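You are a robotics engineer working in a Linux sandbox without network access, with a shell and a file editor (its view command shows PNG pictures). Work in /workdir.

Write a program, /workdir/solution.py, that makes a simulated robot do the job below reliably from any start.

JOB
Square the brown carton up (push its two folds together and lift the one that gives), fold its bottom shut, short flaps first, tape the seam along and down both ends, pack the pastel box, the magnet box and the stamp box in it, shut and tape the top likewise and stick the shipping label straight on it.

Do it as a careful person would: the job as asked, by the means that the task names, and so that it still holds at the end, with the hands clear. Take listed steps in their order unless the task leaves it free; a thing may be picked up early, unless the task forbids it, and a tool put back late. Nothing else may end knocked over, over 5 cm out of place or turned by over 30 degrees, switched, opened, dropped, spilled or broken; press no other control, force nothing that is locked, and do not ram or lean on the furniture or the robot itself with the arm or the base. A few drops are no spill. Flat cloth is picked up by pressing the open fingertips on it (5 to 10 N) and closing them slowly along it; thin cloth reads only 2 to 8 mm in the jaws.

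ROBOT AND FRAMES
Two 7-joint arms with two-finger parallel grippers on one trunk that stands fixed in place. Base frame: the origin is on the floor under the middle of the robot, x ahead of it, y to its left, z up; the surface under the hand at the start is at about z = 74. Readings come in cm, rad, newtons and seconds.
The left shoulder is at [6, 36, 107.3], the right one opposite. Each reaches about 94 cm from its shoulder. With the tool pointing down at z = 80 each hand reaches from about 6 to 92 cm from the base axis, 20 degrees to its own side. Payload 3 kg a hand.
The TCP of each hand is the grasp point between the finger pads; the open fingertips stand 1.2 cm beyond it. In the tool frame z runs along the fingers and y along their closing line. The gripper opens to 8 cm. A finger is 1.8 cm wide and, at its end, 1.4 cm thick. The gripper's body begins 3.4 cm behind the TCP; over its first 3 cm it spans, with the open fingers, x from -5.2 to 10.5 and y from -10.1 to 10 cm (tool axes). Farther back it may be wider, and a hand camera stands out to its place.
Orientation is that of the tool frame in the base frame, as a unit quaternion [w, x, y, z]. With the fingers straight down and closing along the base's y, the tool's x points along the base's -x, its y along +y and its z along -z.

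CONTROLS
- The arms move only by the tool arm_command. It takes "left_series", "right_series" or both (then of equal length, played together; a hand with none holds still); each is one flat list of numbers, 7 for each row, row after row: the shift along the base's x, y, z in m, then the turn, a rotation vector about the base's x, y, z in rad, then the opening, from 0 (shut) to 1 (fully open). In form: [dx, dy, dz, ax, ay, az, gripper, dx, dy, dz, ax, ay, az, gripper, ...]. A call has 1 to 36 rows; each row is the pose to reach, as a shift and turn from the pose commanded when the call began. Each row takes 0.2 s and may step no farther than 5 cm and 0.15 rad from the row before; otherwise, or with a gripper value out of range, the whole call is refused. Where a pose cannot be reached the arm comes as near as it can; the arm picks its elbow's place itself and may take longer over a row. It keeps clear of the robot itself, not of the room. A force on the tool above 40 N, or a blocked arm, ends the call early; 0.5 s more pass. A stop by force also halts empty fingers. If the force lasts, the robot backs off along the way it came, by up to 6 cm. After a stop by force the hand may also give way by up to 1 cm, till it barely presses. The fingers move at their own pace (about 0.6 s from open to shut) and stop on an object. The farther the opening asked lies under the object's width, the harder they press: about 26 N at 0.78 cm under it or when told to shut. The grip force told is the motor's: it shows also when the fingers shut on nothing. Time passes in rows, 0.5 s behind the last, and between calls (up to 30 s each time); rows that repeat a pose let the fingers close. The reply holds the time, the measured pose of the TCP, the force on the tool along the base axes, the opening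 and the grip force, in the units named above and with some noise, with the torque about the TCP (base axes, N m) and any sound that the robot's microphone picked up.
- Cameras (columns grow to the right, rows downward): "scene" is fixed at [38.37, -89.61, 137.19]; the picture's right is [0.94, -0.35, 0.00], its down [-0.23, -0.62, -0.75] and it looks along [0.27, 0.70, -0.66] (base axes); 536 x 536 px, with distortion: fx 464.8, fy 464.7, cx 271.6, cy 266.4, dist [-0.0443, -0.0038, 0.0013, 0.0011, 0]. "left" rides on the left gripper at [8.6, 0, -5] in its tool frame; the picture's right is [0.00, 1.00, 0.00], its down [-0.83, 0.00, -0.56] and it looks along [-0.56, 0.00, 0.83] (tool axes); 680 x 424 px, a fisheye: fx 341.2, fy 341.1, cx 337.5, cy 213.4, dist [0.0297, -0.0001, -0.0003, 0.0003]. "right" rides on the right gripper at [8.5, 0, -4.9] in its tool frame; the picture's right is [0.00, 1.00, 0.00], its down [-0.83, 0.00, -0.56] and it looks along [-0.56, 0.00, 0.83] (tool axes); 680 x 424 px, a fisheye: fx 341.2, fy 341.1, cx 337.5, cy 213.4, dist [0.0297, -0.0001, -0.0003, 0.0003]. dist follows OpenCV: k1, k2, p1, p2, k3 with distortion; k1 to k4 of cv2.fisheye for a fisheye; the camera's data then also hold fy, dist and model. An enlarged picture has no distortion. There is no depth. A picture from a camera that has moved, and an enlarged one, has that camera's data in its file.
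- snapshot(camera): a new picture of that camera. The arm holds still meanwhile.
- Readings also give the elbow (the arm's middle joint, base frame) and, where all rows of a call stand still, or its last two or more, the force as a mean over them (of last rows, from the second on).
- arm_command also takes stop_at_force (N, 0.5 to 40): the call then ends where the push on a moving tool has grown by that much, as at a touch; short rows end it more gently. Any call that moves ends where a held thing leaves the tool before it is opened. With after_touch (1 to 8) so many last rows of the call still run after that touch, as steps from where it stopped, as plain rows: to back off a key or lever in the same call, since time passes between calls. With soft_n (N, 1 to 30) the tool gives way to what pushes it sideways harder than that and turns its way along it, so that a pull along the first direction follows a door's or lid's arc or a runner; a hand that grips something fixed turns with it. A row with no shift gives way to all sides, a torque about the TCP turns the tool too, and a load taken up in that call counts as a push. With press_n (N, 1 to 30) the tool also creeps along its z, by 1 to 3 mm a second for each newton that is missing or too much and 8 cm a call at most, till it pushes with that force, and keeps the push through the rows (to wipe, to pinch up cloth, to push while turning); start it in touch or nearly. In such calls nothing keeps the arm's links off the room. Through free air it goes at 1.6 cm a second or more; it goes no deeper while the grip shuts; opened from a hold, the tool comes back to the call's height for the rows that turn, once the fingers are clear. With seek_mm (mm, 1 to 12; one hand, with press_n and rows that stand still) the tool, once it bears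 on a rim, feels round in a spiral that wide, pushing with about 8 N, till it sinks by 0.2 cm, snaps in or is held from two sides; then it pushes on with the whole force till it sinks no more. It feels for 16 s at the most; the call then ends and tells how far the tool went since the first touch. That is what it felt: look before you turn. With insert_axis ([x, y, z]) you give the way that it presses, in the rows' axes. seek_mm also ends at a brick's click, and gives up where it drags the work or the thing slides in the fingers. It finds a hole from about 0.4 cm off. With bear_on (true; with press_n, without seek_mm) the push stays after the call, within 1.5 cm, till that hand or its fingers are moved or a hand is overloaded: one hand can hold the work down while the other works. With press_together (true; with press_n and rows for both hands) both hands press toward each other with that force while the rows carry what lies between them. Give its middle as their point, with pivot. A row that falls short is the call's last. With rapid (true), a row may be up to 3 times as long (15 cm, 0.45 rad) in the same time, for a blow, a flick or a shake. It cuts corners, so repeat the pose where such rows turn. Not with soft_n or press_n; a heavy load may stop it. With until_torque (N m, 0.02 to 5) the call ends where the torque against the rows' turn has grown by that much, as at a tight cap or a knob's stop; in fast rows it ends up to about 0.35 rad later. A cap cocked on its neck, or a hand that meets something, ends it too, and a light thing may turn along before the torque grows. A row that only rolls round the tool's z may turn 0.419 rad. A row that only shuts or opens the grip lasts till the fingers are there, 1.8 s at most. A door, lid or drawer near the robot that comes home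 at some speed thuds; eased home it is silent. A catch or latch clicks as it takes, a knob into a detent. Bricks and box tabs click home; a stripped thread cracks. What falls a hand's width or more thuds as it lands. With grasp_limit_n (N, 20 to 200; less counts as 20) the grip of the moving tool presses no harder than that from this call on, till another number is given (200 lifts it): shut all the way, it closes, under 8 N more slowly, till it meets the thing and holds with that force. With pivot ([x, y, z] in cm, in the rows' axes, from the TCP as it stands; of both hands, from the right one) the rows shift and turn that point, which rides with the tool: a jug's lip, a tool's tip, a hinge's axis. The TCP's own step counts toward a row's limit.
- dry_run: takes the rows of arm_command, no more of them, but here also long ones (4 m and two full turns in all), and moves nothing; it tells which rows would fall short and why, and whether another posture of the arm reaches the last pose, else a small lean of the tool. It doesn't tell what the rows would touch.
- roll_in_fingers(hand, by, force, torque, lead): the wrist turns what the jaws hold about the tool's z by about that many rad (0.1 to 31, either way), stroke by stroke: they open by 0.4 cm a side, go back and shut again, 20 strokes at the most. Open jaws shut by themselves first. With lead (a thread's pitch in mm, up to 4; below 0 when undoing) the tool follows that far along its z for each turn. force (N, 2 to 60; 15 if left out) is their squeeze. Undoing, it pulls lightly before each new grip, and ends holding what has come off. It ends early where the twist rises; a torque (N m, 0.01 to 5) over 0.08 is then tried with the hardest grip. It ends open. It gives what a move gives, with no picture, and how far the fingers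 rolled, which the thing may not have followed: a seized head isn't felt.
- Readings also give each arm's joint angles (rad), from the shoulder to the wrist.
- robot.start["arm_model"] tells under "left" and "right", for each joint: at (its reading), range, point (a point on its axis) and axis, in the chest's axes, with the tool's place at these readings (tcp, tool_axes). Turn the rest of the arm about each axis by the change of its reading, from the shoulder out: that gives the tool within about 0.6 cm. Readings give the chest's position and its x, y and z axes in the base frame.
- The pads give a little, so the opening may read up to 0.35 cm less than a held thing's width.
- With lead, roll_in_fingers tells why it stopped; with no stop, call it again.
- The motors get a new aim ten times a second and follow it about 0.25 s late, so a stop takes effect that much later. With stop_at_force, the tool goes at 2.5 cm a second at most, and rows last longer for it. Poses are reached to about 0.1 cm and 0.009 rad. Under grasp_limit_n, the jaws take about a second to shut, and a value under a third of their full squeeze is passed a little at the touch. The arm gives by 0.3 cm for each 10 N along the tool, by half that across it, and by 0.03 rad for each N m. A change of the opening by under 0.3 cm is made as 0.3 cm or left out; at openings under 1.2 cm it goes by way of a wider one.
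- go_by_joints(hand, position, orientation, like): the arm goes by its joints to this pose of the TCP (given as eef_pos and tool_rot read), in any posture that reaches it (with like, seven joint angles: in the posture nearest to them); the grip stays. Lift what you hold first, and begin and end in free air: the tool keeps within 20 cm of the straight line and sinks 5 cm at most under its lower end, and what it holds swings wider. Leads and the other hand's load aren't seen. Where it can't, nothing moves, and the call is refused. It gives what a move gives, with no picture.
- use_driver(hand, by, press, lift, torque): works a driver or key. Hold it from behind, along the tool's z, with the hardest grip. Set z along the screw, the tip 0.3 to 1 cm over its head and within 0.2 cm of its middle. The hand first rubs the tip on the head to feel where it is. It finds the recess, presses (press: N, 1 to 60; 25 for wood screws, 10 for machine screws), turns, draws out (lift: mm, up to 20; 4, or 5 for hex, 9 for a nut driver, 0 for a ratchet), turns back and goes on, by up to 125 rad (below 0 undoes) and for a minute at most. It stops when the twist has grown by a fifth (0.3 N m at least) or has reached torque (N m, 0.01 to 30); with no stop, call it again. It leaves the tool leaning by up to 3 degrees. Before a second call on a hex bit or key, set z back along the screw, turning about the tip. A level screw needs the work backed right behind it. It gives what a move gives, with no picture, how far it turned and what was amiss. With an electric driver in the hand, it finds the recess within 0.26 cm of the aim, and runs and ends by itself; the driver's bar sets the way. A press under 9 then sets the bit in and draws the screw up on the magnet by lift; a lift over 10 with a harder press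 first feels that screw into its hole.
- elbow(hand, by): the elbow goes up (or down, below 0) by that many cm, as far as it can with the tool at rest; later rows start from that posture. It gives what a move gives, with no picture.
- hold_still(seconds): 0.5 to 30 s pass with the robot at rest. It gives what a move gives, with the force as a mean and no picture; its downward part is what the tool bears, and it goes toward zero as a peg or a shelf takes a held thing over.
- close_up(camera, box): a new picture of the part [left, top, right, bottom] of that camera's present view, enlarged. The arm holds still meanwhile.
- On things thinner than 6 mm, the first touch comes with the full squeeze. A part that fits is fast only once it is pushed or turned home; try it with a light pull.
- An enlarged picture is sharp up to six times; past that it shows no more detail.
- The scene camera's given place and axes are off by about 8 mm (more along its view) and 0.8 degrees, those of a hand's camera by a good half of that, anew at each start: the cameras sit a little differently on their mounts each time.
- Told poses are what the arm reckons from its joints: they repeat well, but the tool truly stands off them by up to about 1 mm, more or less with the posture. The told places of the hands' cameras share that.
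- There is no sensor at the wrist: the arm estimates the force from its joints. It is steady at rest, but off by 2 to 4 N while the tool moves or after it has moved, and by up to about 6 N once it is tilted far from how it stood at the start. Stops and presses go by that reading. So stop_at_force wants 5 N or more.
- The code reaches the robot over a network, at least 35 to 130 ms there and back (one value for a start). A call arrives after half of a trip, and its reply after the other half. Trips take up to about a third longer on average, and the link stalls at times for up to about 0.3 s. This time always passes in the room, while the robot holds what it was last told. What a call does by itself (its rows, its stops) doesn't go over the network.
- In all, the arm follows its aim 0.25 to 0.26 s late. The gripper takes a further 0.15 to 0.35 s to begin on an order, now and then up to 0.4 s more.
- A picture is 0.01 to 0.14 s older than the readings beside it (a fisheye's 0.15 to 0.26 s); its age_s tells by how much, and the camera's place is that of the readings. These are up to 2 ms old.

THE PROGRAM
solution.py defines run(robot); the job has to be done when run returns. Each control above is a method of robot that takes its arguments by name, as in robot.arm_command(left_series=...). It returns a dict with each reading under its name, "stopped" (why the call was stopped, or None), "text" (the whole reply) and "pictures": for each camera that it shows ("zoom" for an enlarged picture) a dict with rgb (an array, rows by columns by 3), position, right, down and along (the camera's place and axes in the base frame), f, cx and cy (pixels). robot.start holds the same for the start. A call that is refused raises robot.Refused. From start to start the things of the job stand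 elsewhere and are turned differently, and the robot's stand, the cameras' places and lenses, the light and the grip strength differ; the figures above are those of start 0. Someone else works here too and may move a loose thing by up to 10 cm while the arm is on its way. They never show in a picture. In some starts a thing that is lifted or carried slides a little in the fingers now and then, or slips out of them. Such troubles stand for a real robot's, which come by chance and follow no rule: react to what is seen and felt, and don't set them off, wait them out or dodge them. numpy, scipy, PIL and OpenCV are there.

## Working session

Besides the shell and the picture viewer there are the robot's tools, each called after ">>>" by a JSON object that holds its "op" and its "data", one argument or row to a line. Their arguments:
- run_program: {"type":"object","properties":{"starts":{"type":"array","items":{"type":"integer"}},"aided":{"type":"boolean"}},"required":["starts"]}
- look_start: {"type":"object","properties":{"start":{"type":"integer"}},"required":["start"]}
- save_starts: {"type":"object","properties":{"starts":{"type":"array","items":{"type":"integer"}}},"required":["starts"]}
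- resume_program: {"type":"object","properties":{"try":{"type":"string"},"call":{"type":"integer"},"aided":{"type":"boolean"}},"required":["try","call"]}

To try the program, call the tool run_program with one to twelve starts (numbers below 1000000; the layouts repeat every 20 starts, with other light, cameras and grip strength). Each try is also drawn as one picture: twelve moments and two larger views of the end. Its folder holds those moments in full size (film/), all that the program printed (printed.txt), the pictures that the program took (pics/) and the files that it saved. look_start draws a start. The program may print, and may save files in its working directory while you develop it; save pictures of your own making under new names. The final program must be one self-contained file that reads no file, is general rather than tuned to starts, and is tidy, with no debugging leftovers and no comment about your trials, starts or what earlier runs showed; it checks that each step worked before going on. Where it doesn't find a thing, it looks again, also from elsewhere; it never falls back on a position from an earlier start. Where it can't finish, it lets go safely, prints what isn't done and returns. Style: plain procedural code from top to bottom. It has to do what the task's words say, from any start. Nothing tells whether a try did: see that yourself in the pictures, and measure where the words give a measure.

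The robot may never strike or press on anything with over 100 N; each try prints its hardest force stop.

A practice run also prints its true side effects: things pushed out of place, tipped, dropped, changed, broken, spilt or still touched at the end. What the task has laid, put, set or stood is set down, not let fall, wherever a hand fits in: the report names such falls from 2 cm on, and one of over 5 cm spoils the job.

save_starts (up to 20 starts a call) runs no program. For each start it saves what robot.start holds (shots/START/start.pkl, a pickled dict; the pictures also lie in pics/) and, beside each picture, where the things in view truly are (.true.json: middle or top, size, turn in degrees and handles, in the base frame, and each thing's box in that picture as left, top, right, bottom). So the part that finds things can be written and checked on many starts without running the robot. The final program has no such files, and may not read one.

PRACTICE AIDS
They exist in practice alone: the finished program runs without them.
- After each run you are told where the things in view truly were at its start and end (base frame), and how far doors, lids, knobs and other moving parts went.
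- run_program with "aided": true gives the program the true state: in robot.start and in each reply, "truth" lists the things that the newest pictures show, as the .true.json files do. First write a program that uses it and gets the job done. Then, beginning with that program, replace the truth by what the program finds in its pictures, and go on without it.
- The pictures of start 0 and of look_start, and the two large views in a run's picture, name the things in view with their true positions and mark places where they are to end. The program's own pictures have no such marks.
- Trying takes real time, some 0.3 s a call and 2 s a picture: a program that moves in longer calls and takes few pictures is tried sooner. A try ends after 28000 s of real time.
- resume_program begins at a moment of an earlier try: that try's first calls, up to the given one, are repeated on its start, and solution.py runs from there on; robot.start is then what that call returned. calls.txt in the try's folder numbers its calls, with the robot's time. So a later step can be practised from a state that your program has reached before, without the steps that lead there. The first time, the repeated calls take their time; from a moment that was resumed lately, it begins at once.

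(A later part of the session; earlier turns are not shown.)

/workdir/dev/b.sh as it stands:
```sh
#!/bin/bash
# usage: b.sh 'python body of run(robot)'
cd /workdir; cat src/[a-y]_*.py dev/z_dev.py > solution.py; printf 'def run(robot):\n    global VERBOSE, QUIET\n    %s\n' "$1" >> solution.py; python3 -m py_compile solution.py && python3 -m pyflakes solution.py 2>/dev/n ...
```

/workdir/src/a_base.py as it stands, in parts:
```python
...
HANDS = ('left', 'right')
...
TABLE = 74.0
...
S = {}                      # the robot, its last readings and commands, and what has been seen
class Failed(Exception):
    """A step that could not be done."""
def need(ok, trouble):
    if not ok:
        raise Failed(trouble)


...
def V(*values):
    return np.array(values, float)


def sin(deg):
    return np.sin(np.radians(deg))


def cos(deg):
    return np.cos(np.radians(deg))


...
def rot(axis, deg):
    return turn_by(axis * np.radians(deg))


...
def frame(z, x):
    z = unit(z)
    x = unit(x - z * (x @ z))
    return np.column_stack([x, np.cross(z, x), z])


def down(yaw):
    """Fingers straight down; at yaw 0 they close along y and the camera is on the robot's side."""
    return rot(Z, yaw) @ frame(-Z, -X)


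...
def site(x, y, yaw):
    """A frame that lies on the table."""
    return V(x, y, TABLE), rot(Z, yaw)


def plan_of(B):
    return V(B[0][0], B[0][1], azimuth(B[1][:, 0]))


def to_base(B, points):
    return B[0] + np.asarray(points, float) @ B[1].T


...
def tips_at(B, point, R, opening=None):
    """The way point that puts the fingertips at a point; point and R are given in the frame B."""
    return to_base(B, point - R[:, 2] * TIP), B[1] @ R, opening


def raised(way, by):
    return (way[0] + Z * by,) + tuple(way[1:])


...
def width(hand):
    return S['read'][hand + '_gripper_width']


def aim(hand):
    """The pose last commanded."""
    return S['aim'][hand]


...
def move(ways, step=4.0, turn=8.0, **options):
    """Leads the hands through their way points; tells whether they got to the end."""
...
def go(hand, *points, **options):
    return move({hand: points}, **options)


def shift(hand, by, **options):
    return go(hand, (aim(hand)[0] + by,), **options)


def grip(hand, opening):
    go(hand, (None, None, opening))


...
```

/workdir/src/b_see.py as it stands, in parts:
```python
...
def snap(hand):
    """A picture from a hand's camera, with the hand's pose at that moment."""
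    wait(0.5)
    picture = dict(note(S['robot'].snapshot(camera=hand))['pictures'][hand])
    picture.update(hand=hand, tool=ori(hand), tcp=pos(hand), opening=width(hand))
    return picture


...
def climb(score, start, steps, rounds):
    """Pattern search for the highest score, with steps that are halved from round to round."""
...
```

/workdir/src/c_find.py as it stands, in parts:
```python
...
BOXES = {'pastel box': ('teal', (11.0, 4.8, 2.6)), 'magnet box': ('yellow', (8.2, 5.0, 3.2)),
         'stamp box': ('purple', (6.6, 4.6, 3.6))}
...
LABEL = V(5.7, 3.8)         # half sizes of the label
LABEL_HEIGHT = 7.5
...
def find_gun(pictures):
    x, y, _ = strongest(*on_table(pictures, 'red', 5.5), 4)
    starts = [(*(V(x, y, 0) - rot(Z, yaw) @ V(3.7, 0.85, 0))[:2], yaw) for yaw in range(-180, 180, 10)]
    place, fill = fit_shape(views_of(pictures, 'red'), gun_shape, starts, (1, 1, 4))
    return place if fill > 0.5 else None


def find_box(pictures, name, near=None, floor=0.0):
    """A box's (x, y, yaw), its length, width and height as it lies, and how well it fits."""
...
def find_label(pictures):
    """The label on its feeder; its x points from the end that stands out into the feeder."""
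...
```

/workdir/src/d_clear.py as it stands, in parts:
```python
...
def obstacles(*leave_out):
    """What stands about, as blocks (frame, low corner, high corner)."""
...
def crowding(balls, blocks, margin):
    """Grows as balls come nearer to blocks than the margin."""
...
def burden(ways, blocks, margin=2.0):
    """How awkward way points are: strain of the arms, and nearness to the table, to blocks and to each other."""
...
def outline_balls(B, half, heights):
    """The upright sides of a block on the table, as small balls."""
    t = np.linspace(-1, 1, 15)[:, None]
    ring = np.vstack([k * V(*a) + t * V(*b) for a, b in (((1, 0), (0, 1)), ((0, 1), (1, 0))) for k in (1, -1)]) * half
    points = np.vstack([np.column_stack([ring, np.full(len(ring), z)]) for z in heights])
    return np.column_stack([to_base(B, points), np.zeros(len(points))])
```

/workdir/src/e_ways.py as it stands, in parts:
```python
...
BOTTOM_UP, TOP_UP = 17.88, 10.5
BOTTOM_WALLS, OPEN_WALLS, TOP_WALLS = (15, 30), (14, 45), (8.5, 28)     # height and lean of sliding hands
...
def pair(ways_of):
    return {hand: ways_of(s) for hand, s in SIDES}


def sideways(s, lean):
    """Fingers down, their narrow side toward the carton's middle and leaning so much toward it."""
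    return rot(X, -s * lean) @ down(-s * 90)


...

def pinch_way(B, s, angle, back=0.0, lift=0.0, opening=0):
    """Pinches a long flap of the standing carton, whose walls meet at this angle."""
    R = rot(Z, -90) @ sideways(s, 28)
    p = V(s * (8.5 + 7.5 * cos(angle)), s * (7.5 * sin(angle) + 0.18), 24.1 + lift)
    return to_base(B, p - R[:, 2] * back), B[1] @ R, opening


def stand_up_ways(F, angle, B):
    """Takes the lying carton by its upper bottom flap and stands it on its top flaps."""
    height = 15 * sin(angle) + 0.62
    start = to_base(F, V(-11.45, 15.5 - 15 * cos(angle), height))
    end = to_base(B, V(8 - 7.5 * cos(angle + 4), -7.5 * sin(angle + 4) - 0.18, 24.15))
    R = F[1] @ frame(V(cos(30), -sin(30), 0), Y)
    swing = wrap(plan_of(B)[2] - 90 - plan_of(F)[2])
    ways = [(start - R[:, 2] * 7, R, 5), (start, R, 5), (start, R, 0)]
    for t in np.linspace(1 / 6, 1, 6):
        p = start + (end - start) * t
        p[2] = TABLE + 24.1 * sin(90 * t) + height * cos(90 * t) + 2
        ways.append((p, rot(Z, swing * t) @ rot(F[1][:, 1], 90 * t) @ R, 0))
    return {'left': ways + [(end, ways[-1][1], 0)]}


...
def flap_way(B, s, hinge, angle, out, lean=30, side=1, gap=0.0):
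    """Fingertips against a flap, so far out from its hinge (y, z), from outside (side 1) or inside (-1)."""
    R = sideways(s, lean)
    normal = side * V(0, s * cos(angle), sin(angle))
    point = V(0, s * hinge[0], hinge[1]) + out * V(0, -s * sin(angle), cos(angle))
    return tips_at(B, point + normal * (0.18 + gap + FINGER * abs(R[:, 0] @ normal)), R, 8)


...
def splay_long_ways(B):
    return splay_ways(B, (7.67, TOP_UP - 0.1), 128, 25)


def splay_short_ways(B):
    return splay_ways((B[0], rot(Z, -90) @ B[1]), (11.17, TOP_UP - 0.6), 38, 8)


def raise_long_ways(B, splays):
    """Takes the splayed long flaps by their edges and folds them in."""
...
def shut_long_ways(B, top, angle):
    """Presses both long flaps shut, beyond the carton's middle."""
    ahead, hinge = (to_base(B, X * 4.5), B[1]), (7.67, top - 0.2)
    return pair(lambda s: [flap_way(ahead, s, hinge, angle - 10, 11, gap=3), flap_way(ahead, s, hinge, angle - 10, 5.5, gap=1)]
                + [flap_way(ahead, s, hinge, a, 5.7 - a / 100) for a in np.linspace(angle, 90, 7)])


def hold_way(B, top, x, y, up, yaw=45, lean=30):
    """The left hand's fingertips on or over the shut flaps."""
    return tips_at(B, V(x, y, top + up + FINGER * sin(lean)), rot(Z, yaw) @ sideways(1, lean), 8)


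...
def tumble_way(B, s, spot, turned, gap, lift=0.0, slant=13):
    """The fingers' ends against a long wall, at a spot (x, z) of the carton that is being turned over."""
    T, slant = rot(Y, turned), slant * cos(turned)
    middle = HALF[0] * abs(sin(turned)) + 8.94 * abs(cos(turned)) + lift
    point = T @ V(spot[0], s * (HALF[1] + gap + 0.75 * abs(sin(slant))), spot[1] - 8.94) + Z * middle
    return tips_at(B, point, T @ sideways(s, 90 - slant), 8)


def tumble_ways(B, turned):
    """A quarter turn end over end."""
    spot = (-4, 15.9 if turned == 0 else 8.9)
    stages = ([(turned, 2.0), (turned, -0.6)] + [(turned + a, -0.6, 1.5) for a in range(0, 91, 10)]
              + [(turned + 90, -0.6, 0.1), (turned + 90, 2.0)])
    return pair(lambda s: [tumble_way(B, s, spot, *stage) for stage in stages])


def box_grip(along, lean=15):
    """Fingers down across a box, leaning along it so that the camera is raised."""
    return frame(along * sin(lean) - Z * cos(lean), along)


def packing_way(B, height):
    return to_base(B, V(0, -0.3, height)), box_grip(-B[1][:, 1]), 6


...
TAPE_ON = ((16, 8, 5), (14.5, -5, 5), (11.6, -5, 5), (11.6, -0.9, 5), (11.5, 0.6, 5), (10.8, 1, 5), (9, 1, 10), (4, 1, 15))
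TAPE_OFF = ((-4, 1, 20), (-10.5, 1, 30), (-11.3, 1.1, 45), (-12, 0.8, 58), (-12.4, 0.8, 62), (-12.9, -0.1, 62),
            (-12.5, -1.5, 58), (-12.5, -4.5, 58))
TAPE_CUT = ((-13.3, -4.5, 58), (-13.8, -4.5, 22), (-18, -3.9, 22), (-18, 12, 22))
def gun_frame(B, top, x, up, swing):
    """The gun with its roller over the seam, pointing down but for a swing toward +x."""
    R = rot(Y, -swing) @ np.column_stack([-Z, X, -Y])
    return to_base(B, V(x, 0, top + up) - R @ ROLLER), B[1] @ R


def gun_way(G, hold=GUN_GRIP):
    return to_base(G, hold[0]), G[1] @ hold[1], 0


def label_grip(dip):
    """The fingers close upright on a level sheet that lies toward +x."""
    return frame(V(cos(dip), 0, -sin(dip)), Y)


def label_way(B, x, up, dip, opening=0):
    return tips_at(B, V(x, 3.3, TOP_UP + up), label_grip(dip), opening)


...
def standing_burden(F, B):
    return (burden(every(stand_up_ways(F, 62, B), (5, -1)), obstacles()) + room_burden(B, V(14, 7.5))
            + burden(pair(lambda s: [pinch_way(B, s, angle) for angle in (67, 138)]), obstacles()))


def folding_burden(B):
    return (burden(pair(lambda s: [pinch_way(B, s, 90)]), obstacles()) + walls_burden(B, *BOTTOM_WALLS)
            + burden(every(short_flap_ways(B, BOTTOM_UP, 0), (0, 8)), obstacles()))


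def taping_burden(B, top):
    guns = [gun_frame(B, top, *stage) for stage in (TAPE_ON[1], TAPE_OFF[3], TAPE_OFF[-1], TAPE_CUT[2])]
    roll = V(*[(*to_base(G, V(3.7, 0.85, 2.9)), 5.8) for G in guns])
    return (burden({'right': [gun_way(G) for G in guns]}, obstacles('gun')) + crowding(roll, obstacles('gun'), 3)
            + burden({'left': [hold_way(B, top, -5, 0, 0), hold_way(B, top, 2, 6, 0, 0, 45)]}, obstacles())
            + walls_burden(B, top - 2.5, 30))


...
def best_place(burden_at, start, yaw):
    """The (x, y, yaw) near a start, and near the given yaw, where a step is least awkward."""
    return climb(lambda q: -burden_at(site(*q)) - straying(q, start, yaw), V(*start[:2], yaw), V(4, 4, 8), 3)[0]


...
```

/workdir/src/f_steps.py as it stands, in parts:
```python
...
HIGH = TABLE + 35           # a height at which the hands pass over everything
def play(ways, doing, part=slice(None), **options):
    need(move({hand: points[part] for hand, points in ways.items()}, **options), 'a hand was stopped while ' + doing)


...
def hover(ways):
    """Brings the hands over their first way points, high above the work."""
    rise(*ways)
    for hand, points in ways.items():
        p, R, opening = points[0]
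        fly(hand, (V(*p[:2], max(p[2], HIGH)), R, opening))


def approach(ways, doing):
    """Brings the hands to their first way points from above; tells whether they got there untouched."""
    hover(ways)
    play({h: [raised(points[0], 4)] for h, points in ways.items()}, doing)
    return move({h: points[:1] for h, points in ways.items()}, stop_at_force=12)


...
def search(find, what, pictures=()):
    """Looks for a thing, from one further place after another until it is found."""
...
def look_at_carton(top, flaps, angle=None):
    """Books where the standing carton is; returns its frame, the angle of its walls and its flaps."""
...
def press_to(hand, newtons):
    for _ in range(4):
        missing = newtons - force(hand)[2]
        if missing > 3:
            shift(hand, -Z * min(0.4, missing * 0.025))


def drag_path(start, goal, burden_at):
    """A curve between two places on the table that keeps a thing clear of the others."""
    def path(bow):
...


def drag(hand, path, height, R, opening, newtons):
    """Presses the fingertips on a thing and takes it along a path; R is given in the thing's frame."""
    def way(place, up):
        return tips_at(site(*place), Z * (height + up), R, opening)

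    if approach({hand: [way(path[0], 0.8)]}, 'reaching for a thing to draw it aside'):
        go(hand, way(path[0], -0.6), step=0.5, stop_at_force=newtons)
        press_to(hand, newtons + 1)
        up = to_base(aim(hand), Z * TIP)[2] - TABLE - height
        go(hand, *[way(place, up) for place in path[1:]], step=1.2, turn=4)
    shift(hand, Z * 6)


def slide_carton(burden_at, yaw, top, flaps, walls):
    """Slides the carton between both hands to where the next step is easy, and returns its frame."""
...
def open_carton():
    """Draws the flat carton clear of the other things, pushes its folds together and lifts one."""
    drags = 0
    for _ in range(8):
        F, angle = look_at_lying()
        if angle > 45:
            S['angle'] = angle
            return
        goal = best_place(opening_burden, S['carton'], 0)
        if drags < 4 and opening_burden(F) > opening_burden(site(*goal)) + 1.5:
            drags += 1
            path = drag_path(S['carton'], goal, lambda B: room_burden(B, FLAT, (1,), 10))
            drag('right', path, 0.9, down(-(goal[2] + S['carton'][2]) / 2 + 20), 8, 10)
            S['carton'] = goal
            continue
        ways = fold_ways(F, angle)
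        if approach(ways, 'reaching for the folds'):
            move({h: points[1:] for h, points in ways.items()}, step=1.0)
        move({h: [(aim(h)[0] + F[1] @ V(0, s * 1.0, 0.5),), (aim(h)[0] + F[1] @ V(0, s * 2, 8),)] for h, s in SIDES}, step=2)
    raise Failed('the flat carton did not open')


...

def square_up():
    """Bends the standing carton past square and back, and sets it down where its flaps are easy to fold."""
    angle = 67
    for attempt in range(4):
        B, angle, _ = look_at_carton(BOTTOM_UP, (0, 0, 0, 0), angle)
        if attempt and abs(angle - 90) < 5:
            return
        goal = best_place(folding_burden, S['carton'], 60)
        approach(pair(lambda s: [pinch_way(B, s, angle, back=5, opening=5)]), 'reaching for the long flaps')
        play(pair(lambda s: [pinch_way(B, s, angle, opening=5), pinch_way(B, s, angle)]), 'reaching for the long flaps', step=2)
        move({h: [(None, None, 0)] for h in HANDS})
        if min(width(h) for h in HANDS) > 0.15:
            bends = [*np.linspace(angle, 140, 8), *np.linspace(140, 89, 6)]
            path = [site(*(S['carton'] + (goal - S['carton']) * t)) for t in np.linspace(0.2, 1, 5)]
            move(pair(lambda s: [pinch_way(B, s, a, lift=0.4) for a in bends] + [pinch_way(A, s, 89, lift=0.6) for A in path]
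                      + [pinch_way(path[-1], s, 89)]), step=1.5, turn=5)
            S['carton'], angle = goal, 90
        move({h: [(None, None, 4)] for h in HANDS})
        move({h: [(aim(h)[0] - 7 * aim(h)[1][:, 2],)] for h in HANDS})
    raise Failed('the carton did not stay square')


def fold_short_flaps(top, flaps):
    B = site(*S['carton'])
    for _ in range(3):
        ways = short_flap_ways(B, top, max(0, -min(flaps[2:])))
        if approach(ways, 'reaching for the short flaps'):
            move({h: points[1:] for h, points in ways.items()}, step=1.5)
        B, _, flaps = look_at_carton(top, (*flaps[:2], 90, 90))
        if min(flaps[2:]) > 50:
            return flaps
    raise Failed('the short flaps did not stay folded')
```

```bash
cd /workdir; python3 - <<'E'
s=open('src/e_ways.py').read()
a=s.index("def pinch_way"); b=s.index("def stand_up_ways")
s=s[:a]+'''def pinch_way(B, s, wall, angle, back=0.0, lift=0.0, opening=0):
    """Pinches a long flap of the standing carton, the left hand the one at y = wall; the walls meet at this angle."""
    R = rot(Z, -90) @ sideways(s, 28)
    p = V(s * (7.5 + wall * 7.5 * cos(angle)), s * wall * (7.5 * sin(angle) + 0.18), 24.1 + lift)
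    return to_base(B, p - R[:, 2] * back), B[1] @ R, opening


'''+s[b:]
s=s.replace("pinch_way(B, s, angle) for angle in (67, 138)","pinch_way(B, s, -1, angle) for angle in (64, 138)").replace("pinch_way(B, s, 90)","pinch_way(B, s, 1, 90)")
open('src/e_ways.py','w').write(s)
s=open('src/f_steps.py').read()
a=s.index("def square_up"); b=s.index("def fold_short_flaps")
s=s[:a]+'''def square_up():
    """Bends the standing carton past square and back, and sets it down where its flaps are easy to fold."""
    angle = 65
    for _ in range(6):
        B, angle, _ = look_at_carton(BOTTOM_UP, (0, 0, 0, 0), angle)
        start, goal = S['carton'], best_place(folding_burden, S['carton'], 60)
        if abs(angle - 90) > 6:
            wall, stages = -1, [(B, a) for a in (*np.linspace(angle, 140, 8), *np.linspace(140, 89, 6))]
        elif abs(goal[2] - start[2]) > 8 or folding_burden(B) > folding_burden(site(*goal)) + 1:
            wall, stages = 1, [(site(*(start + (goal - start) * t)), angle) for t in np.linspace(0, 1, 6)]
        else:
            return
        approach(pair(lambda s: [pinch_way(B, s, wall, angle, back=4, opening=4)]), 'reaching for the long flaps')
        if move(pair(lambda s: [pinch_way(B, s, wall, angle, opening=4)]), stop_at_force=10):
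            move({h: [(None, None, 0)] for h in HANDS})
            if min(width(h) for h in HANDS) > 0.15:
                last, angle = stages[-1]
                move(pair(lambda s: [pinch_way(A, s, wall, a, lift=0.5) for A, a in stages] + [pinch_way(last, s, wall, angle)]),
                     step=1.5, turn=5)
                S['carton'] = plan_of(last)
        move({h: [(None, None, 4)] for h in HANDS})
        move({h: [(aim(h)[0] - 7 * aim(h)[1][:, 2],)] for h in HANDS})
    raise Failed('the carton did not stay square')


'''+s[b:]
s=s.replace('''def drag(hand, path, height, R, opening, newtons):
    """Presses the fingertips on a thing and takes it along a path; R is given in the thing's frame."""
    def way(place, up):
        return tips_at(site(*place), Z * (height + up), R, opening)

''','''def drag(name, path, height, grips, opening, newtons):
    """Presses the fingertips on a thing and takes it along a path; grips are rotations in the thing's frame."""
    def way(place, up):
        return tips_at(site(*place), Z * (height + up), R, opening)

    choices = []
    for hand in HANDS:
        for R in grips:
            choices.append((burden({hand: [way(place, 0) for place in path[::4]]}, obstacles(name), 1), hand, R))
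    _, hand, R = min(choices, key=lambda choice: choice[0])
''')
s=s.replace("            drag('right', path, 0.9, down(-(goal[2] + S['carton'][2]) / 2 + 20), 8, 10)","            drag('carton', path, 1.25, (down(90), down(-90)), 8, 10)")
s+='''

def fold_bottom():
    flaps = fold_short_flaps(BOTTOM_UP, (0, 0, 0, 0))
    S['flaps'] = slide_carton(lambda B: taping_burden(B, BOTTOM_UP), 18, BOTTOM_UP, flaps, BOTTOM_WALLS)[1]


def hold_shut(B, top, flaps):
    """Shuts the long flaps with both hands and leaves the left one holding them down."""
    ways = shut_long_ways(B, top, np.clip(min(flaps[:2]), -5, 40))
    approach(ways, 'reaching for the long flaps')
    play(ways, 'shutting the long flaps', slice(1, None), step=1.5)
    press_to('right', 14)
    go('left', flap_way((to_base(B, X * 4.5), B[1]), 1, (7.67, top - 0.2), 45, 5, gap=3), hold_way(B, top, -4, 3, 10))
    go('left', hold_way(B, top, -5, 2.5, 4.5), hold_way(B, top, -5, 0.8, 2), hold_way(B, top, -5, 0, 0.6), step=1.2)
    go('left', hold_way(B, top, -5, 0, -0.3), step=0.5)
    press_to('left', 22)
    go('right', raised(aim('right'), 3), (aim('right')[0] + B[1] @ V(0, -10, 14),))


def take_gun():
    for attempt in range(4):
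        G = site(*S['gun'])
        hover({'right': [(to_base(G, V(-10 - 3 * attempt, 0, 0)), G[1] @ down(0), 5)]})
        place = find_gun([snap('right')])
        if place is None:
            continue
        S['gun'], G = place, site(*place)
        way = gun_way(G)[:2] + (5,)
        go('right', raised(way, 12), raised(way, 3))
        if go('right', way, stop_at_force=8):
            grip('right', 0)
            S['held'] = snap('right')
            if abs(width('right') - 2.15) < 0.4 and go('right', raised(way, 3)[:2], step=0.7):
                return
        grip('right', 5)
    raise Failed('the tape gun could not be taken')


def return_gun():
    way = gun_way(site(*S['gun']))
    go('right', raised(way, 22), raised(way, 2), step=3, turn=6)
    go('right', raised(way, -0.6), step=0.5, stop_at_force=6)
    grip('right', 5)
    shift('right', Z * 10)


def run_tape(B, top):
    """Tapes from the far end wall over the seam and down the near end wall."""
    def along(stages, **options):
        return go('right', *[gun_way(gun_frame(B, top, *stage)) for stage in stages], **options)

    start = gun_way(gun_frame(B, top, *TAPE_ON[0]))
    go('right', (V(*aim('right')[0][:2], TABLE + 27),), step=2.5)
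    go('right', (start[0] + B[1] @ V(0, -10, 3), start[1]), start, step=2.5, turn=6)
    S['held2'] = snap('right')
    along(TAPE_ON[1:2], step=2.5)
    along(TAPE_ON[2:], step=0.8, turn=3.5)
    go('left', hold_way(B, top, -5, 0, 4), hold_way(B, top, 2, 6, 5, 0, 45), hold_way(B, top, 2, 6, 0.7, 0, 45), step=2)
    go('left', hold_way(B, top, 2, 6, -0.4, 0, 45), step=0.5)
    press_to('left', 25)
    for stage in TAPE_OFF + TAPE_CUT[:2]:
        along([stage], step=0.8, turn=3.5)
    along(TAPE_CUT[2:], step=2, turn=7)
    shift('left', B[1] @ V(0, 8, 14))


def seal(top):
    B = site(*S['carton'])
    hold_shut(B, top, S['flaps'])
    take_gun()
    run_tape(B, top)
    return_gun()
    flaps = look_at_carton(top, (90, 90, 90, 90))[2]
    need(min(flaps[:2]) > 65, 'the tape does not hold the flaps shut')


def tape_bottom():
    seal(BOTTOM_UP)


def turn_over():
    B = slide_carton(tumbling_burden, -10, BOTTOM_UP, (90, 90, 90, 90), BOTTOM_WALLS)[0]
    approach(tumble_ways(B, 0), 'reaching for the walls')
    for turned in (0, 90):
        ways = tumble_ways(B, turned)
        play(ways, 'reaching for the walls', slice(1))
        play(ways, 'taking hold of the carton', slice(1, 2), step=0.6)
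        play(ways, 'turning the carton over', slice(2, -2), step=2.5)
        play(ways, 'setting the carton down', slice(-2, None), step=0.6)
    move(pair(lambda s: [tumble_way(B, s, (-4, 8.9), 180, 4, 12, 45)]))
    S['flaps'] = look_at_carton(TOP_UP, (0, 0, 0, 0))[2]


def open_top():
    """Slides the carton to where it is packed and bends its flaps out of the way."""
    B, flaps = slide_carton(packing_burden, 60, TOP_UP, S['flaps'], OPEN_WALLS)
    for ways in (splay_long_ways(B), splay_short_ways(B)):
        approach(ways, 'reaching into the carton')
        play(ways, 'bending the top flaps out', slice(1, None), step=1.5)
    S['flaps'] = look_at_carton(TOP_UP, (-72, -72, -15, -15))[2]
    need(max(S['flaps'][:2]) < -45, 'the long flaps did not stay bent out')


def carton_blocks():
    B = site(*S['carton'])
    return [(B, (-11.4, -7.9, 0), (11.4, 7.9, 10.3)), (B, (-11, -15, 10), (11, 15, 13)), (B, (-13.5, -7.5, 10), (13.5, 7.5, 17.5))]


def box_grasp(name, place):
    """The easier of the two ways to take a box that lies at a place: (burden, way point)."""
    size = S['boxes'][name][1]
    blocks = obstacles(name) + carton_blocks()
    ways = [(V(*place[:2], TABLE + size[2] + 0.15), box_grip(rot(Z, place[2] + k) @ X), min(8, size[1] + 2.0)) for k in (0, 180)]
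    return min(((burden({'left': [way, raised(way, 8)]}, blocks, 0.7), way) for way in ways), key=lambda choice: choice[0])


def draw_box_clear(name):
    """Draws a box over the table to where it is easier to take."""
    start, size = S['boxes'][name]
    blocks = obstacles(name) + carton_blocks()

    def room(B):
        balls = outline_balls(B, size[:2] / 2, (1,))
        return (3 * crowding(balls, blocks, 1.2) + 3 * max(0.0, S['table'][0] + 1 - balls[:, 0].min()) ** 2
                + 3 * max(0.0, balls[:, 1].max() + 1 - S['table'][2]) ** 2)

    def ease(q):
        return -(box_grasp(name, q)[0] + sum(room(site(*(start + (q - start) * t))) for t in (0.33, 0.67, 1))
                 + 0.01 * np.hypot(*(q - start)[:2]) ** 2 + 0.001 * (q[2] - start[2]) ** 2)

    tries = sorted((start + V(r * cos(a), r * sin(a), 0) for r in (4, 9) for a in range(0, 360, 45)), key=ease)
    goal = climb(ease, tries[-1], V(2, 2, 10), 2)[0]
    grips = [down(yaw) @ rot(Y, lean) for yaw in range(0, 360, 45) for lean in (-18, 0, 18)]
    drag(name, drag_path(start, goal, room), size[2], grips, 1.6, 7)
    S['boxes'][name] = goal, size


def take_box(name):
    """Looks at a box from close by and lifts it; tells whether it is in the fingers."""
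    place, size = S['boxes'][name]
    cost, way = box_grasp(name, place)
    if cost > 4:
        draw_box_clear(name)
        return False
    hover({'left': [way[:2] + (8,)]})
    go('left', raised(way, 17)[:2])
    found = find_box([snap('left')], name, place)
    if found is None or np.hypot(*(found[0] - place)[:2]) > 3:
        return False
    S['boxes'][name] = found
    way = box_grasp(name, found[0])[1]
    go('left', raised(way, 4))
    if go('left', way, stop_at_force=8):
        grip('left', 0)
        if abs(width('left') - size[1] + 0.1) < 0.5 and shift('left', Z * 3, step=1):
            return True
    grip('left', way[2])
    return False


def put_box(name, floor):
    """Sets the held box down in the middle of the carton; tells whether it stayed in the fingers till then."""
    size = S['boxes'][name][1]
    way = packing_way(site(*S['carton']), max(floor, 0.85) + size[2] + 0.15)[:2]
    if not go('left', (V(*aim('left')[0][:2], TABLE + 24),), (V(*way[0][:2], TABLE + 24), way[1]), step=3, turn=7):
        return False
    go('left', raised(way, 2.5), step=2)
    go('left', way, step=1, stop_at_force=8)
    held = width('left') > size[1] - 0.6
    grip('left', size[1] + 1.2)
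    go('left', (V(*aim('left')[0][:2], TABLE + 25),), step=2.5)
    return held


def pack():
    floor = 0.35
    for name in BOXES:
        for _ in range(7):
            move({'right': [(V(45, -55, HIGH), down(40))]})
            if take_box(name) and put_box(name, floor):
                break
            S['boxes'][name] = search(lambda seen: find_box(seen, name), 'the ' + name)
        else:
            raise Failed('the %s could not be packed' % name)
        size = S['boxes'].pop(name)[1]
        S['flaps'] = look_at_carton(TOP_UP, S['flaps'])[2]
        find_box(S['pictures'], name, S['carton'], floor)
        floor += size[2]


def fold_top():
    flaps = fold_short_flaps(TOP_UP, S['flaps'])
    for _ in range(3):
        ways = raise_long_ways(site(*S['carton']), -flaps[:2])
        if approach(ways, 'reaching for the long flaps'):
            move({h: points[1:] for h, points in ways.items()}, step=1.5)
        flaps = look_at_carton(TOP_UP, (35, 35, 90, 90))[2]
        if min(flaps[:2]) > 5:
            S['flaps'] = slide_carton(lambda B: taping_burden(B, TOP_UP), 18, TOP_UP, flaps, TOP_WALLS)[1]
            return
    raise Failed('the long flaps did not stay folded')


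def tape_top():
    seal(TOP_UP)


def take_label():
    for _ in range(4):
        L = site(*S['label'])
        hover({'left': [(to_base(L, X * -8), L[1] @ down(0), 8)]})
        place = find_label([snap('left')])
        S['label'] = search(find_label, 'the label') if place is None else place
        L = site(*S['label'])

        def way(back, up, opening):
            return tips_at(L, V(1.3 - LABEL[0] - back, 0, LABEL_HEIGHT + up), label_grip(37), opening)

        approach({'left': [way(6, -0.5, 4)]}, 'reaching for the label')
        go('left', way(0, -0.5, 4), step=1.5)
        go('left', way(0, 0, 0), step=0.3)
        grip('left', 0)
        go('left', way(3, 1, 0), way(10, 4, 0), step=0.7)
        go('left', way(10, 16, 0), step=1.5)
        S['held'] = snap('left')
        return


def stick_label():
    B = slide_carton(labelling_burden, 0, TOP_UP, (90, 90, 90, 90), TOP_WALLS)[0]
    take_label()
    go('left', label_way(B, -1, 16, 37), step=3, turn=6)
    go('left', label_way(B, -0.9, 9, 37), step=1.5)
    arc = [label_way(B, 5.7 - reach * cos(a), reach * sin(a), dip)
           for a, reach, dip in ((48, 10.2, 37), (40, 10.2, 37), (30, 10, 37), (20, 9.9, 40), (14, 9.85, 45))]
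    go('left', *arc, step=0.5)
    go('left', label_way(B, -3.9, 2.2, 47, 1.2), step=0.3)
    go('left', label_way(B, -7, 2.2, 47, 1.2), label_way(B, -12, 6, 47, 1.2), step=0.7)
    look_at_carton(TOP_UP, (90, 90, 90, 90))


STEPS = [survey, open_carton, stand_up, square_up, fold_bottom, tape_bottom, turn_over, open_top, pack, fold_top, tape_top, stick_label]
'''
open('src/f_steps.py','w').write(s)
E
dev/b.sh 'VERBOSE=True; dev_run(robot,STEPS,"049_start0",3,5)'
```

```text
(no output)
```

>>> {"op": "resume_program", "data": {
  "try": "049_start0",
  "call": 89,
  "aided": true
}}

```text
start 0: the program ran to its end; ended at 152 s after 8 calls; force stops 0; side effects: none; picture: runs/050_start0/film.png
truly, at the start (base frame, cm): brown carton middle [61.0, -26.5, 74.2], turned -90.0 degrees; pastel box middle [48.6, -7.0, 75.3], turned 79.0 degrees; brown carton inside top [56.6, -26.5, 81.8], turned -90.0 degrees; magnet box middle [56.2, 10.5, 75.6], turned -86.0 degrees; stamp box middle [58.4, -8.4, 75.8], turned 36.0 degrees; shipping label middle [72.0, 2.5, 81.5], turned -90.0 degrees; label feeder middle [74.6, 2.5, 77.7], turned -90.0 degrees; brown carton back bottom flap middle [52.1, -41.5, 75.1], turned to 0.0 degrees (shut 90.0, open 0.0); brown carton back wall middle [61.0, -41.5, 75.1], turned to 178.0 degrees (shut 90.0, open 0.0); brown carton right bottom flap middle [52.5, -45.0, 74.4], turned to -0.0 degrees (shut 90.0, open 0.0); brown carton right wall middle [61.0, -45.0, 74.4], turned to 2.0 degrees (shut 90.0, open 0.0); brown carton back top flap middle [69.9, -41.5, 75.1], turned to 0.0 degrees (shut 90.0, open 0.0); brown carton right top flap middle [69.5, -45.0, 74.4], turned to -0.0 degrees (shut 90.0, open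 0.0); brown carton front bottom flap middle [52.1, -26.5, 74.2], turned to 0.0 degrees (shut 90.0, open 0.0); brown carton left bottom flap middle [52.5, -23.0, 74.8], turned to 0.0 degrees (shut 90.0, open 0.0); brown carton left wall middle [61.0, -23.0, 74.8], turned to 2.0 degrees (shut 90.0, open 0.0)
truly, at the end (base frame, cm): brown carton middle [49.5, -26.4, 86.6], turned -100.0 degrees; pastel box middle [48.6, -7.0, 75.3], turned 79.0 degrees; brown carton inside top [57.0, -27.7, 91.1], turned -100.0 degrees; magnet box middle [56.2, 10.5, 75.6], turned -86.0 degrees; stamp box middle [58.4, -8.4, 75.8], turned 36.0 degrees; shipping label middle [72.0, 2.5, 81.5], turned -90.0 degrees; brown carton right bottom flap middle [53.9, -41.7, 95.1], turned to -0.0 degrees (shut 90.0, open 0.0); brown carton left bottom flap middle [57.7, -19.7, 95.1], turned to 0.0 degrees (shut 90.0, open 0.0); brown carton front bottom flap middle [49.5, -26.4, 95.5], turned to 0.2 degrees (shut 90.0, open 0.0); brown carton back bottom flap middle [62.1, -35.0, 95.5], turned to 0.1 degrees (shut 90.0, open 0.0); brown carton right wall middle [53.9, -41.7, 86.6], turned to 64.6 degrees (shut 90.0, open 0.0); brown carton left wall middle [57.7, -19.7, 86.6], turned to 64.6 degrees (shut 90.0, open 0.0); brown carton back wall middle [62.1, -35.0, 86.6], turned to 115.4 degrees (shut 90.0, open 0.0); brown carton right top flap middle [53.9, -41.7, 78.2], turned to -0.0 degrees (shut 90.0, open 0.0); brown carton left top flap middle [57.7, -19.7, 78.2], turned to 0.0 degrees (shut 90.0, open 0.0); brown carton front top flap middle [49.5, -26.4, 77.8], turned to 0.3 degrees (shut 90.0, open 0.0)
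truly, parts that move: brown carton back bottom flap turns from 90 (shut) to 0 (open) degrees: 0 at the start, -1.8 to 0.1 on the way, 0.1 at the end; brown carton back wall turns from 90 (shut) to 0 (open) degrees: 178 at the start, 71 to 178 on the way, 115.4 at the end; brown carton right bottom flap turns from 90 (shut) to 0 (open) degrees: -0 at the start, -0 to -0 on the way, -0 at the end; brown carton right wall turns from 90 (shut) to 0 (open) degrees: 2 at the start, 2 to 109 on the way, 64.6 at the end; brown carton back top flap turns from 90 (shut) to 0 (open) degrees: 0 at the start, 0 to 0 on the way, 0 at the end; brown carton right top flap turns from 90 (shut) to 0 (open) degrees: -0 at the start, -0 to -0 on the way, -0 at the end; brown carton front bottom flap turns from 90 (shut) to 0 (open) degrees: 0 at the start, 0 to 0.2 on the way, 0.2 at the end; brown carton left bottom flap turns from 90 (shut) to 0 (open) degrees: 0 at the start, 0 to 0 on the way, 0 at the end
== 3 square_up at call 89 t=144
   #90 arm_co L[64.1,-23.5,109.0]F[-1,2,-1]w4.0 
   #92 arm_co L[52.8,-9.5,109.0]F[-1,4,-1]w8.0 
   #93 arm_co R[52.8,-51.4,109.0]F[-2,-1,-1]w8.0 
  #97 find_standing: [55.6,-30.5,80.2][64.0,-1.0,-2.0,-2.0,-5.0] fill 0.96 err [-0.2,0.2,-0.0] b:0,0,0,-0 t:0,?,0,-0 th65,
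  #97 best_place: [57.0,-28.0,60.0]
FAILED at call 97     ~~~^^^^^^^^^^^^^^^^^^^^^^^^^^^^^^^^^^^^^^^^^^^^^^^^
  File "solution.py", line 253, in fly
    need(q is not None, 'the %s hand cannot reach %s' % (hand, np.round(p)))
    ~~~~^^^^^^^^^^^^^^^^^^^^^^^^^^^^^^^^^^^^^^^^^^^^^^^^^^^^^^^^^^^^^^^^^^^^
  File "solution.py", line 25, in need
    raise Failed(trouble)
<run_path>.Failed: the left hand cannot reach [ 63. -26. 109.]
```

```bash
cd /workdir; ls; wc -l src/*.py dev/z_dev.py dev/h.py; cat dev/b.sh; cat src/a_base.py
```

```text
__pycache__
dev
pics
runs
shots
solution.py
src
start0
  274 src/a_base.py
  243 src/b_see.py
  136 src/c_find.py
   68 src/d_clear.py
  271 src/e_ways.py
  458 src/f_steps.py
   80 dev/z_dev.py
   44 dev/h.py
 1574 total
#!/bin/bash
# usage: b.sh 'python body of run(robot)'
cd /workdir; cat src/[a-y]_*.py dev/z_dev.py > solution.py; printf 'def run(robot):\n    global VERBOSE, QUIET\n    %s\n' "$1" >> solution.py; python3 -m py_compile solution.py && python3 -m pyflakes solution.py 2>/dev/null | head
"""Squares a flat carton up, tapes its bottom, packs three boxes, tapes its top and labels it.

Lengths are in cm and angles in degrees. A pose is (position, rotation matrix); a way point is
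(position, rotation, opening), where None keeps the value before.
"""
import cv2
import numpy as np
from scipy.optimize import least_squares
from scipy.spatial.transform import Rotation

HANDS = ('left', 'right')
SIDES = (('left', 1), ('right', -1))
X, Y, Z = np.eye(3)
TABLE = 74.0
TIP = 1.2                   # fingertips beyond the TCP
S = {}                      # the robot, its last readings and commands, and what has been seen


class Failed(Exception):
    """A step that could not be done."""


def need(ok, trouble):
    if not ok:
        raise Failed(trouble)


# ---------------------------------------------------------------- geometry

def V(*values):
    return np.array(values, float)


def sin(deg):
    return np.sin(np.radians(deg))


def cos(deg):
    return np.cos(np.radians(deg))


def unit(v):
    return v / np.linalg.norm(v, axis=-1, keepdims=True)


def turn_by(vector):
    return Rotation.from_rotvec(vector).as_matrix()


def rot(axis, deg):
    return turn_by(axis * np.radians(deg))


def rotvec(R):
    return Rotation.from_matrix(R).as_rotvec()


def frame(z, x):
    z = unit(z)
    x = unit(x - z * (x @ z))
    return np.column_stack([x, np.cross(z, x), z])


def down(yaw):
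    """Fingers straight down; at yaw 0 they close along y and the camera is on the robot's side."""
    return rot(Z, yaw) @ frame(-Z, -X)


def azimuth(v):
    return float(np.degrees(np.arctan2(v[1], v[0])))


def wrap(deg, period=360):
    return (deg + period / 2) % period - period / 2


def site(x, y, yaw):
    """A frame that lies on the table."""
    return V(x, y, TABLE), rot(Z, yaw)


def plan_of(B):
    return V(B[0][0], B[0][1], azimuth(B[1][:, 0]))


def to_base(B, points):
    return B[0] + np.asarray(points, float) @ B[1].T


def to_frame(B, points):
    return (np.asarray(points, float) - B[0]) @ B[1]


def tips_at(B, point, R, opening=None):
    """The way point that puts the fingertips at a point; point and R are given in the frame B."""
    return to_base(B, point - R[:, 2] * TIP), B[1] @ R, opening


def raised(way, by):
    return (way[0] + Z * by,) + tuple(way[1:])


# ---------------------------------------------------------------- arm model

SHOULDER = V(6, 36, 107.3)
JOINT_LOW = V(-2.86, -1.73, -2.86, 0.1, -2.86, -0.58, -3.65)
JOINT_HIGH = V(2.86, 1.73, 2.86, 3.04, 2.86, 3.12, 2.08)
MIRROR = V(1, -1, 1)


def postures(p, R):
    """Every posture of the left arm that reaches a pose, sampled over the last joint.

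    Returns the joint angles and the places of elbow and wrist, counted from the shoulder.
    """
    q7 = np.linspace(JOINT_LOW[6], JOINT_HIGH[6], 200)
    c, s = np.cos(q7)[:, None], np.sin(q7)[:, None]
    x6, y6 = c * R[:, 0] + s * R[:, 1], c * R[:, 1] - s * R[:, 0]
    wrist = p + 8.8 * x6 - 20.7 * R[:, 2] - SHOULDER
    upper, fore = np.hypot(8.25, 31.6), np.hypot(8.25, 38.4)
    with np.errstate(invalid='ignore'):
        bend = np.arccos(((wrist ** 2).sum(1) - upper ** 2 - fore ** 2) / (2 * upper * fore))
        q4 = bend + np.arctan2(8.25, 31.6) + np.arctan2(8.25, 38.4)
        c4, s4 = np.cos(q4)[:, None], np.sin(q4)[:, None]
        across, along = 8.25 * c4 - 31.6 * s4 - 8.25, 8.25 * s4 + 31.6 * c4 + 38.4
        wx, wz = (wrist * x6).sum(1), wrist @ R[:, 2]
        spread = np.arccos(along[:, 0] / np.hypot(wx, wz))
    found = []
    for k in (1, -1):
        t = np.arctan2(wx, wz) + k * spread
        z4 = np.sin(t)[:, None] * x6 + np.cos(t)[:, None] * R[:, 2]
        x4 = (wrist - along * z4) / across
        y4 = np.cross(z4, x4)
        x3, z3 = c4 * x4 + s4 * z4, c4 * z4 - s4 * x4
        q5 = np.arctan2((y6 * x4).sum(1), (y6 * y4).sum(1))
        for m in (1, -1):
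            q = [np.arctan2(-m * z3[:, 1], m * z3[:, 0]), m * np.arccos(np.clip(z3[:, 2], -1, 1)),
                 np.arctan2(-m * y4[:, 2], -m * x3[:, 2]), q4, q5, (1 - t) % (2 * np.pi) - 1, q7]
            found.append(np.column_stack(q + [8.25 * x3 + 31.6 * z3, wrist]))
    found = np.vstack(found)
    found = found[np.all((found[:, :7] > JOINT_LOW) & (found[:, :7] < JOINT_HIGH), 1)]
    return found[:, :7], found[:, 7:10], found[:, 10:]


def posture(hand, p, R):
    """The easiest posture for a pose: (strain, joint angles, elbow, wrist). Under 1 is comfortable."""
    m = MIRROR if hand == 'right' else np.ones(3)
    q, elbow, wrist = postures(p * m, R * np.outer(m, m))
    if not len(q):
        return 20 + abs(np.linalg.norm(p * m - 20.7 * R[:, 2] * m - SHOULDER) - 50), None, None, None
    n = unit(wrist)
    out, up = unit(elbow - n * (elbow * n).sum(1)[:, None]), unit(Z - n * n[:, 2:])
    swing = np.arccos(np.clip((out * up).sum(1), -1, 1))
    room = np.minimum(q - JOINT_LOW, JOINT_HIGH - q).min(1)
    strain = (swing ** 2 + 0.11 * q[:, 4] ** 2 + 0.1 * q[:, 2] ** 2
              + (np.maximum(0, 0.3 - room) / 0.2) ** 2 + (np.maximum(0, 0.9 - q[:, 3]) / 0.2) ** 2)
    i = np.argmin(strain)
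    return float(strain[i]), q[i], (SHOULDER + elbow[i]) * m, (SHOULDER + wrist[i]) * m


# ---------------------------------------------------------------- moving

def note(reply):
    S['read'].update(reply)
    return reply


def pos(hand):
    return V(*S['read'][hand + '_eef_pos'])


def ori(hand):
    return Rotation.from_quat(np.roll(S['read'][hand + '_tool_rot'], -1)).as_matrix()


def force(hand):
    return V(*S['read'][hand + '_contact_force'])


def width(hand):
    return S['read'][hand + '_gripper_width']


def aim(hand):
    """The pose last commanded."""
    return S['aim'][hand]


def settle_aim(hand, p, R, stopped):
    """Books the commanded pose; a hand that has stopped or fallen short is booked where it is."""
    give = 0.2 + 0.04 * np.linalg.norm(force(hand))
    twist = 0.02 + 0.05 * np.linalg.norm(S['read'][hand + '_wrist_torque'])
    missed = np.linalg.norm(pos(hand) - p) > give or np.linalg.norm(rotvec(ori(hand) @ R.T)) > twist
    S['aim'][hand] = (pos(hand), ori(hand)) if stopped or missed else (p, R)


def rows_through(ways, step, turn):
    """Cuts the way points of one or both hands into rows, the same number for each hand."""
    rows = {h: [] for h in ways}
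    last = {h: aim(h) + (S['opening'][h],) for h in ways}
    for points in zip(*ways.values()):
        goal = {h: [old if new is None else new for old, new in zip(last[h], tuple(w) + (None, None))]
                for h, w in zip(ways, points)}
        shift = {h: goal[h][0] - last[h][0] for h in ways}
        swing = {h: rotvec(goal[h][1] @ last[h][1].T) for h in ways}
        n = max(max(np.linalg.norm(shift[h]) / step, np.linalg.norm(swing[h]) / np.radians(turn)) for h in ways)
        n = max(1, int(np.ceil(n - 1e-6)))
        for h in ways:
            rows[h] += [(last[h][0] + shift[h] * k / n, turn_by(swing[h] * k / n) @ last[h][1], goal[h][2])
                        for k in range(1, n + 1)]
        last = goal
    return rows


def move(ways, step=4.0, turn=8.0, **options):
    """Leads the hands through their way points; tells whether they got to the end."""
    rows = rows_through(ways, step, turn)
    S['heard'] = ''
    for i in range(0, len(next(iter(rows.values()))), 36):
        series = {}
        for h in rows:
            p0, R0 = aim(h)
            series[h + '_series'] = [float(v) for p, R, opening in rows[h][i:i + 36]
                                     for v in (*(p - p0) / 100, *rotvec(R @ R0.T), np.clip(opening / 8, 0, 1))]
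        reply = note(S['robot'].arm_command(**series, **options))
        S['heard'] += ' '.join(line for line in reply['text'].split('\n') if line.startswith('heard'))
        short = False
        for h in rows:
            p, R, S['opening'][h] = rows[h][i:i + 36][-1]
            settle_aim(h, p, R, reply['stopped'])
            short |= np.linalg.norm(aim(h)[0] - p) > 1.0 or np.linalg.norm(rotvec(aim(h)[1] @ R.T)) > 0.1
        if reply['stopped'] or short:
            return False
    return True


def go(hand, *points, **options):
    return move({hand: points}, **options)


def shift(hand, by, **options):
    return go(hand, (aim(hand)[0] + by,), **options)


def grip(hand, opening):
    go(hand, (None, None, opening))


def fly(hand, way):
    """Goes through free air to a way point and arrives in the easiest posture."""
    p, R = way[:2]
    q = posture(hand, p, R)[1]
    need(q is not None, 'the %s hand cannot reach %s' % (hand, np.round(p)))
    if np.abs(q - S['read'][hand + '_joint angles']).max() > 0.7:
        try:
            reply = note(S['robot'].go_by_joints(hand=hand, position=p.tolist(), like=q.tolist(),
                                                 orientation=np.roll(Rotation.from_matrix(R).as_quat(), 1).tolist()))
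            settle_aim(hand, p, R, reply['stopped'])
            need(not reply['stopped'], 'the %s arm met something on its way' % hand)
        except S['robot'].Refused:
            pass
    need(go(hand, way), 'the %s hand did not get to %s' % (hand, np.round(p)))


def wait(seconds):
    note(S['robot'].hold_still(seconds=seconds))


def begin(robot):
    S.clear()
    S.update(robot=robot, read=dict(robot.start), mount={h: np.zeros(6) for h in HANDS},
             cast={h: np.zeros(2) for h in HANDS})
    S['aim'] = {h: (pos(h), ori(h)) for h in HANDS}
    S['opening'] = {h: min(8.0, width(h)) for h in HANDS}
```

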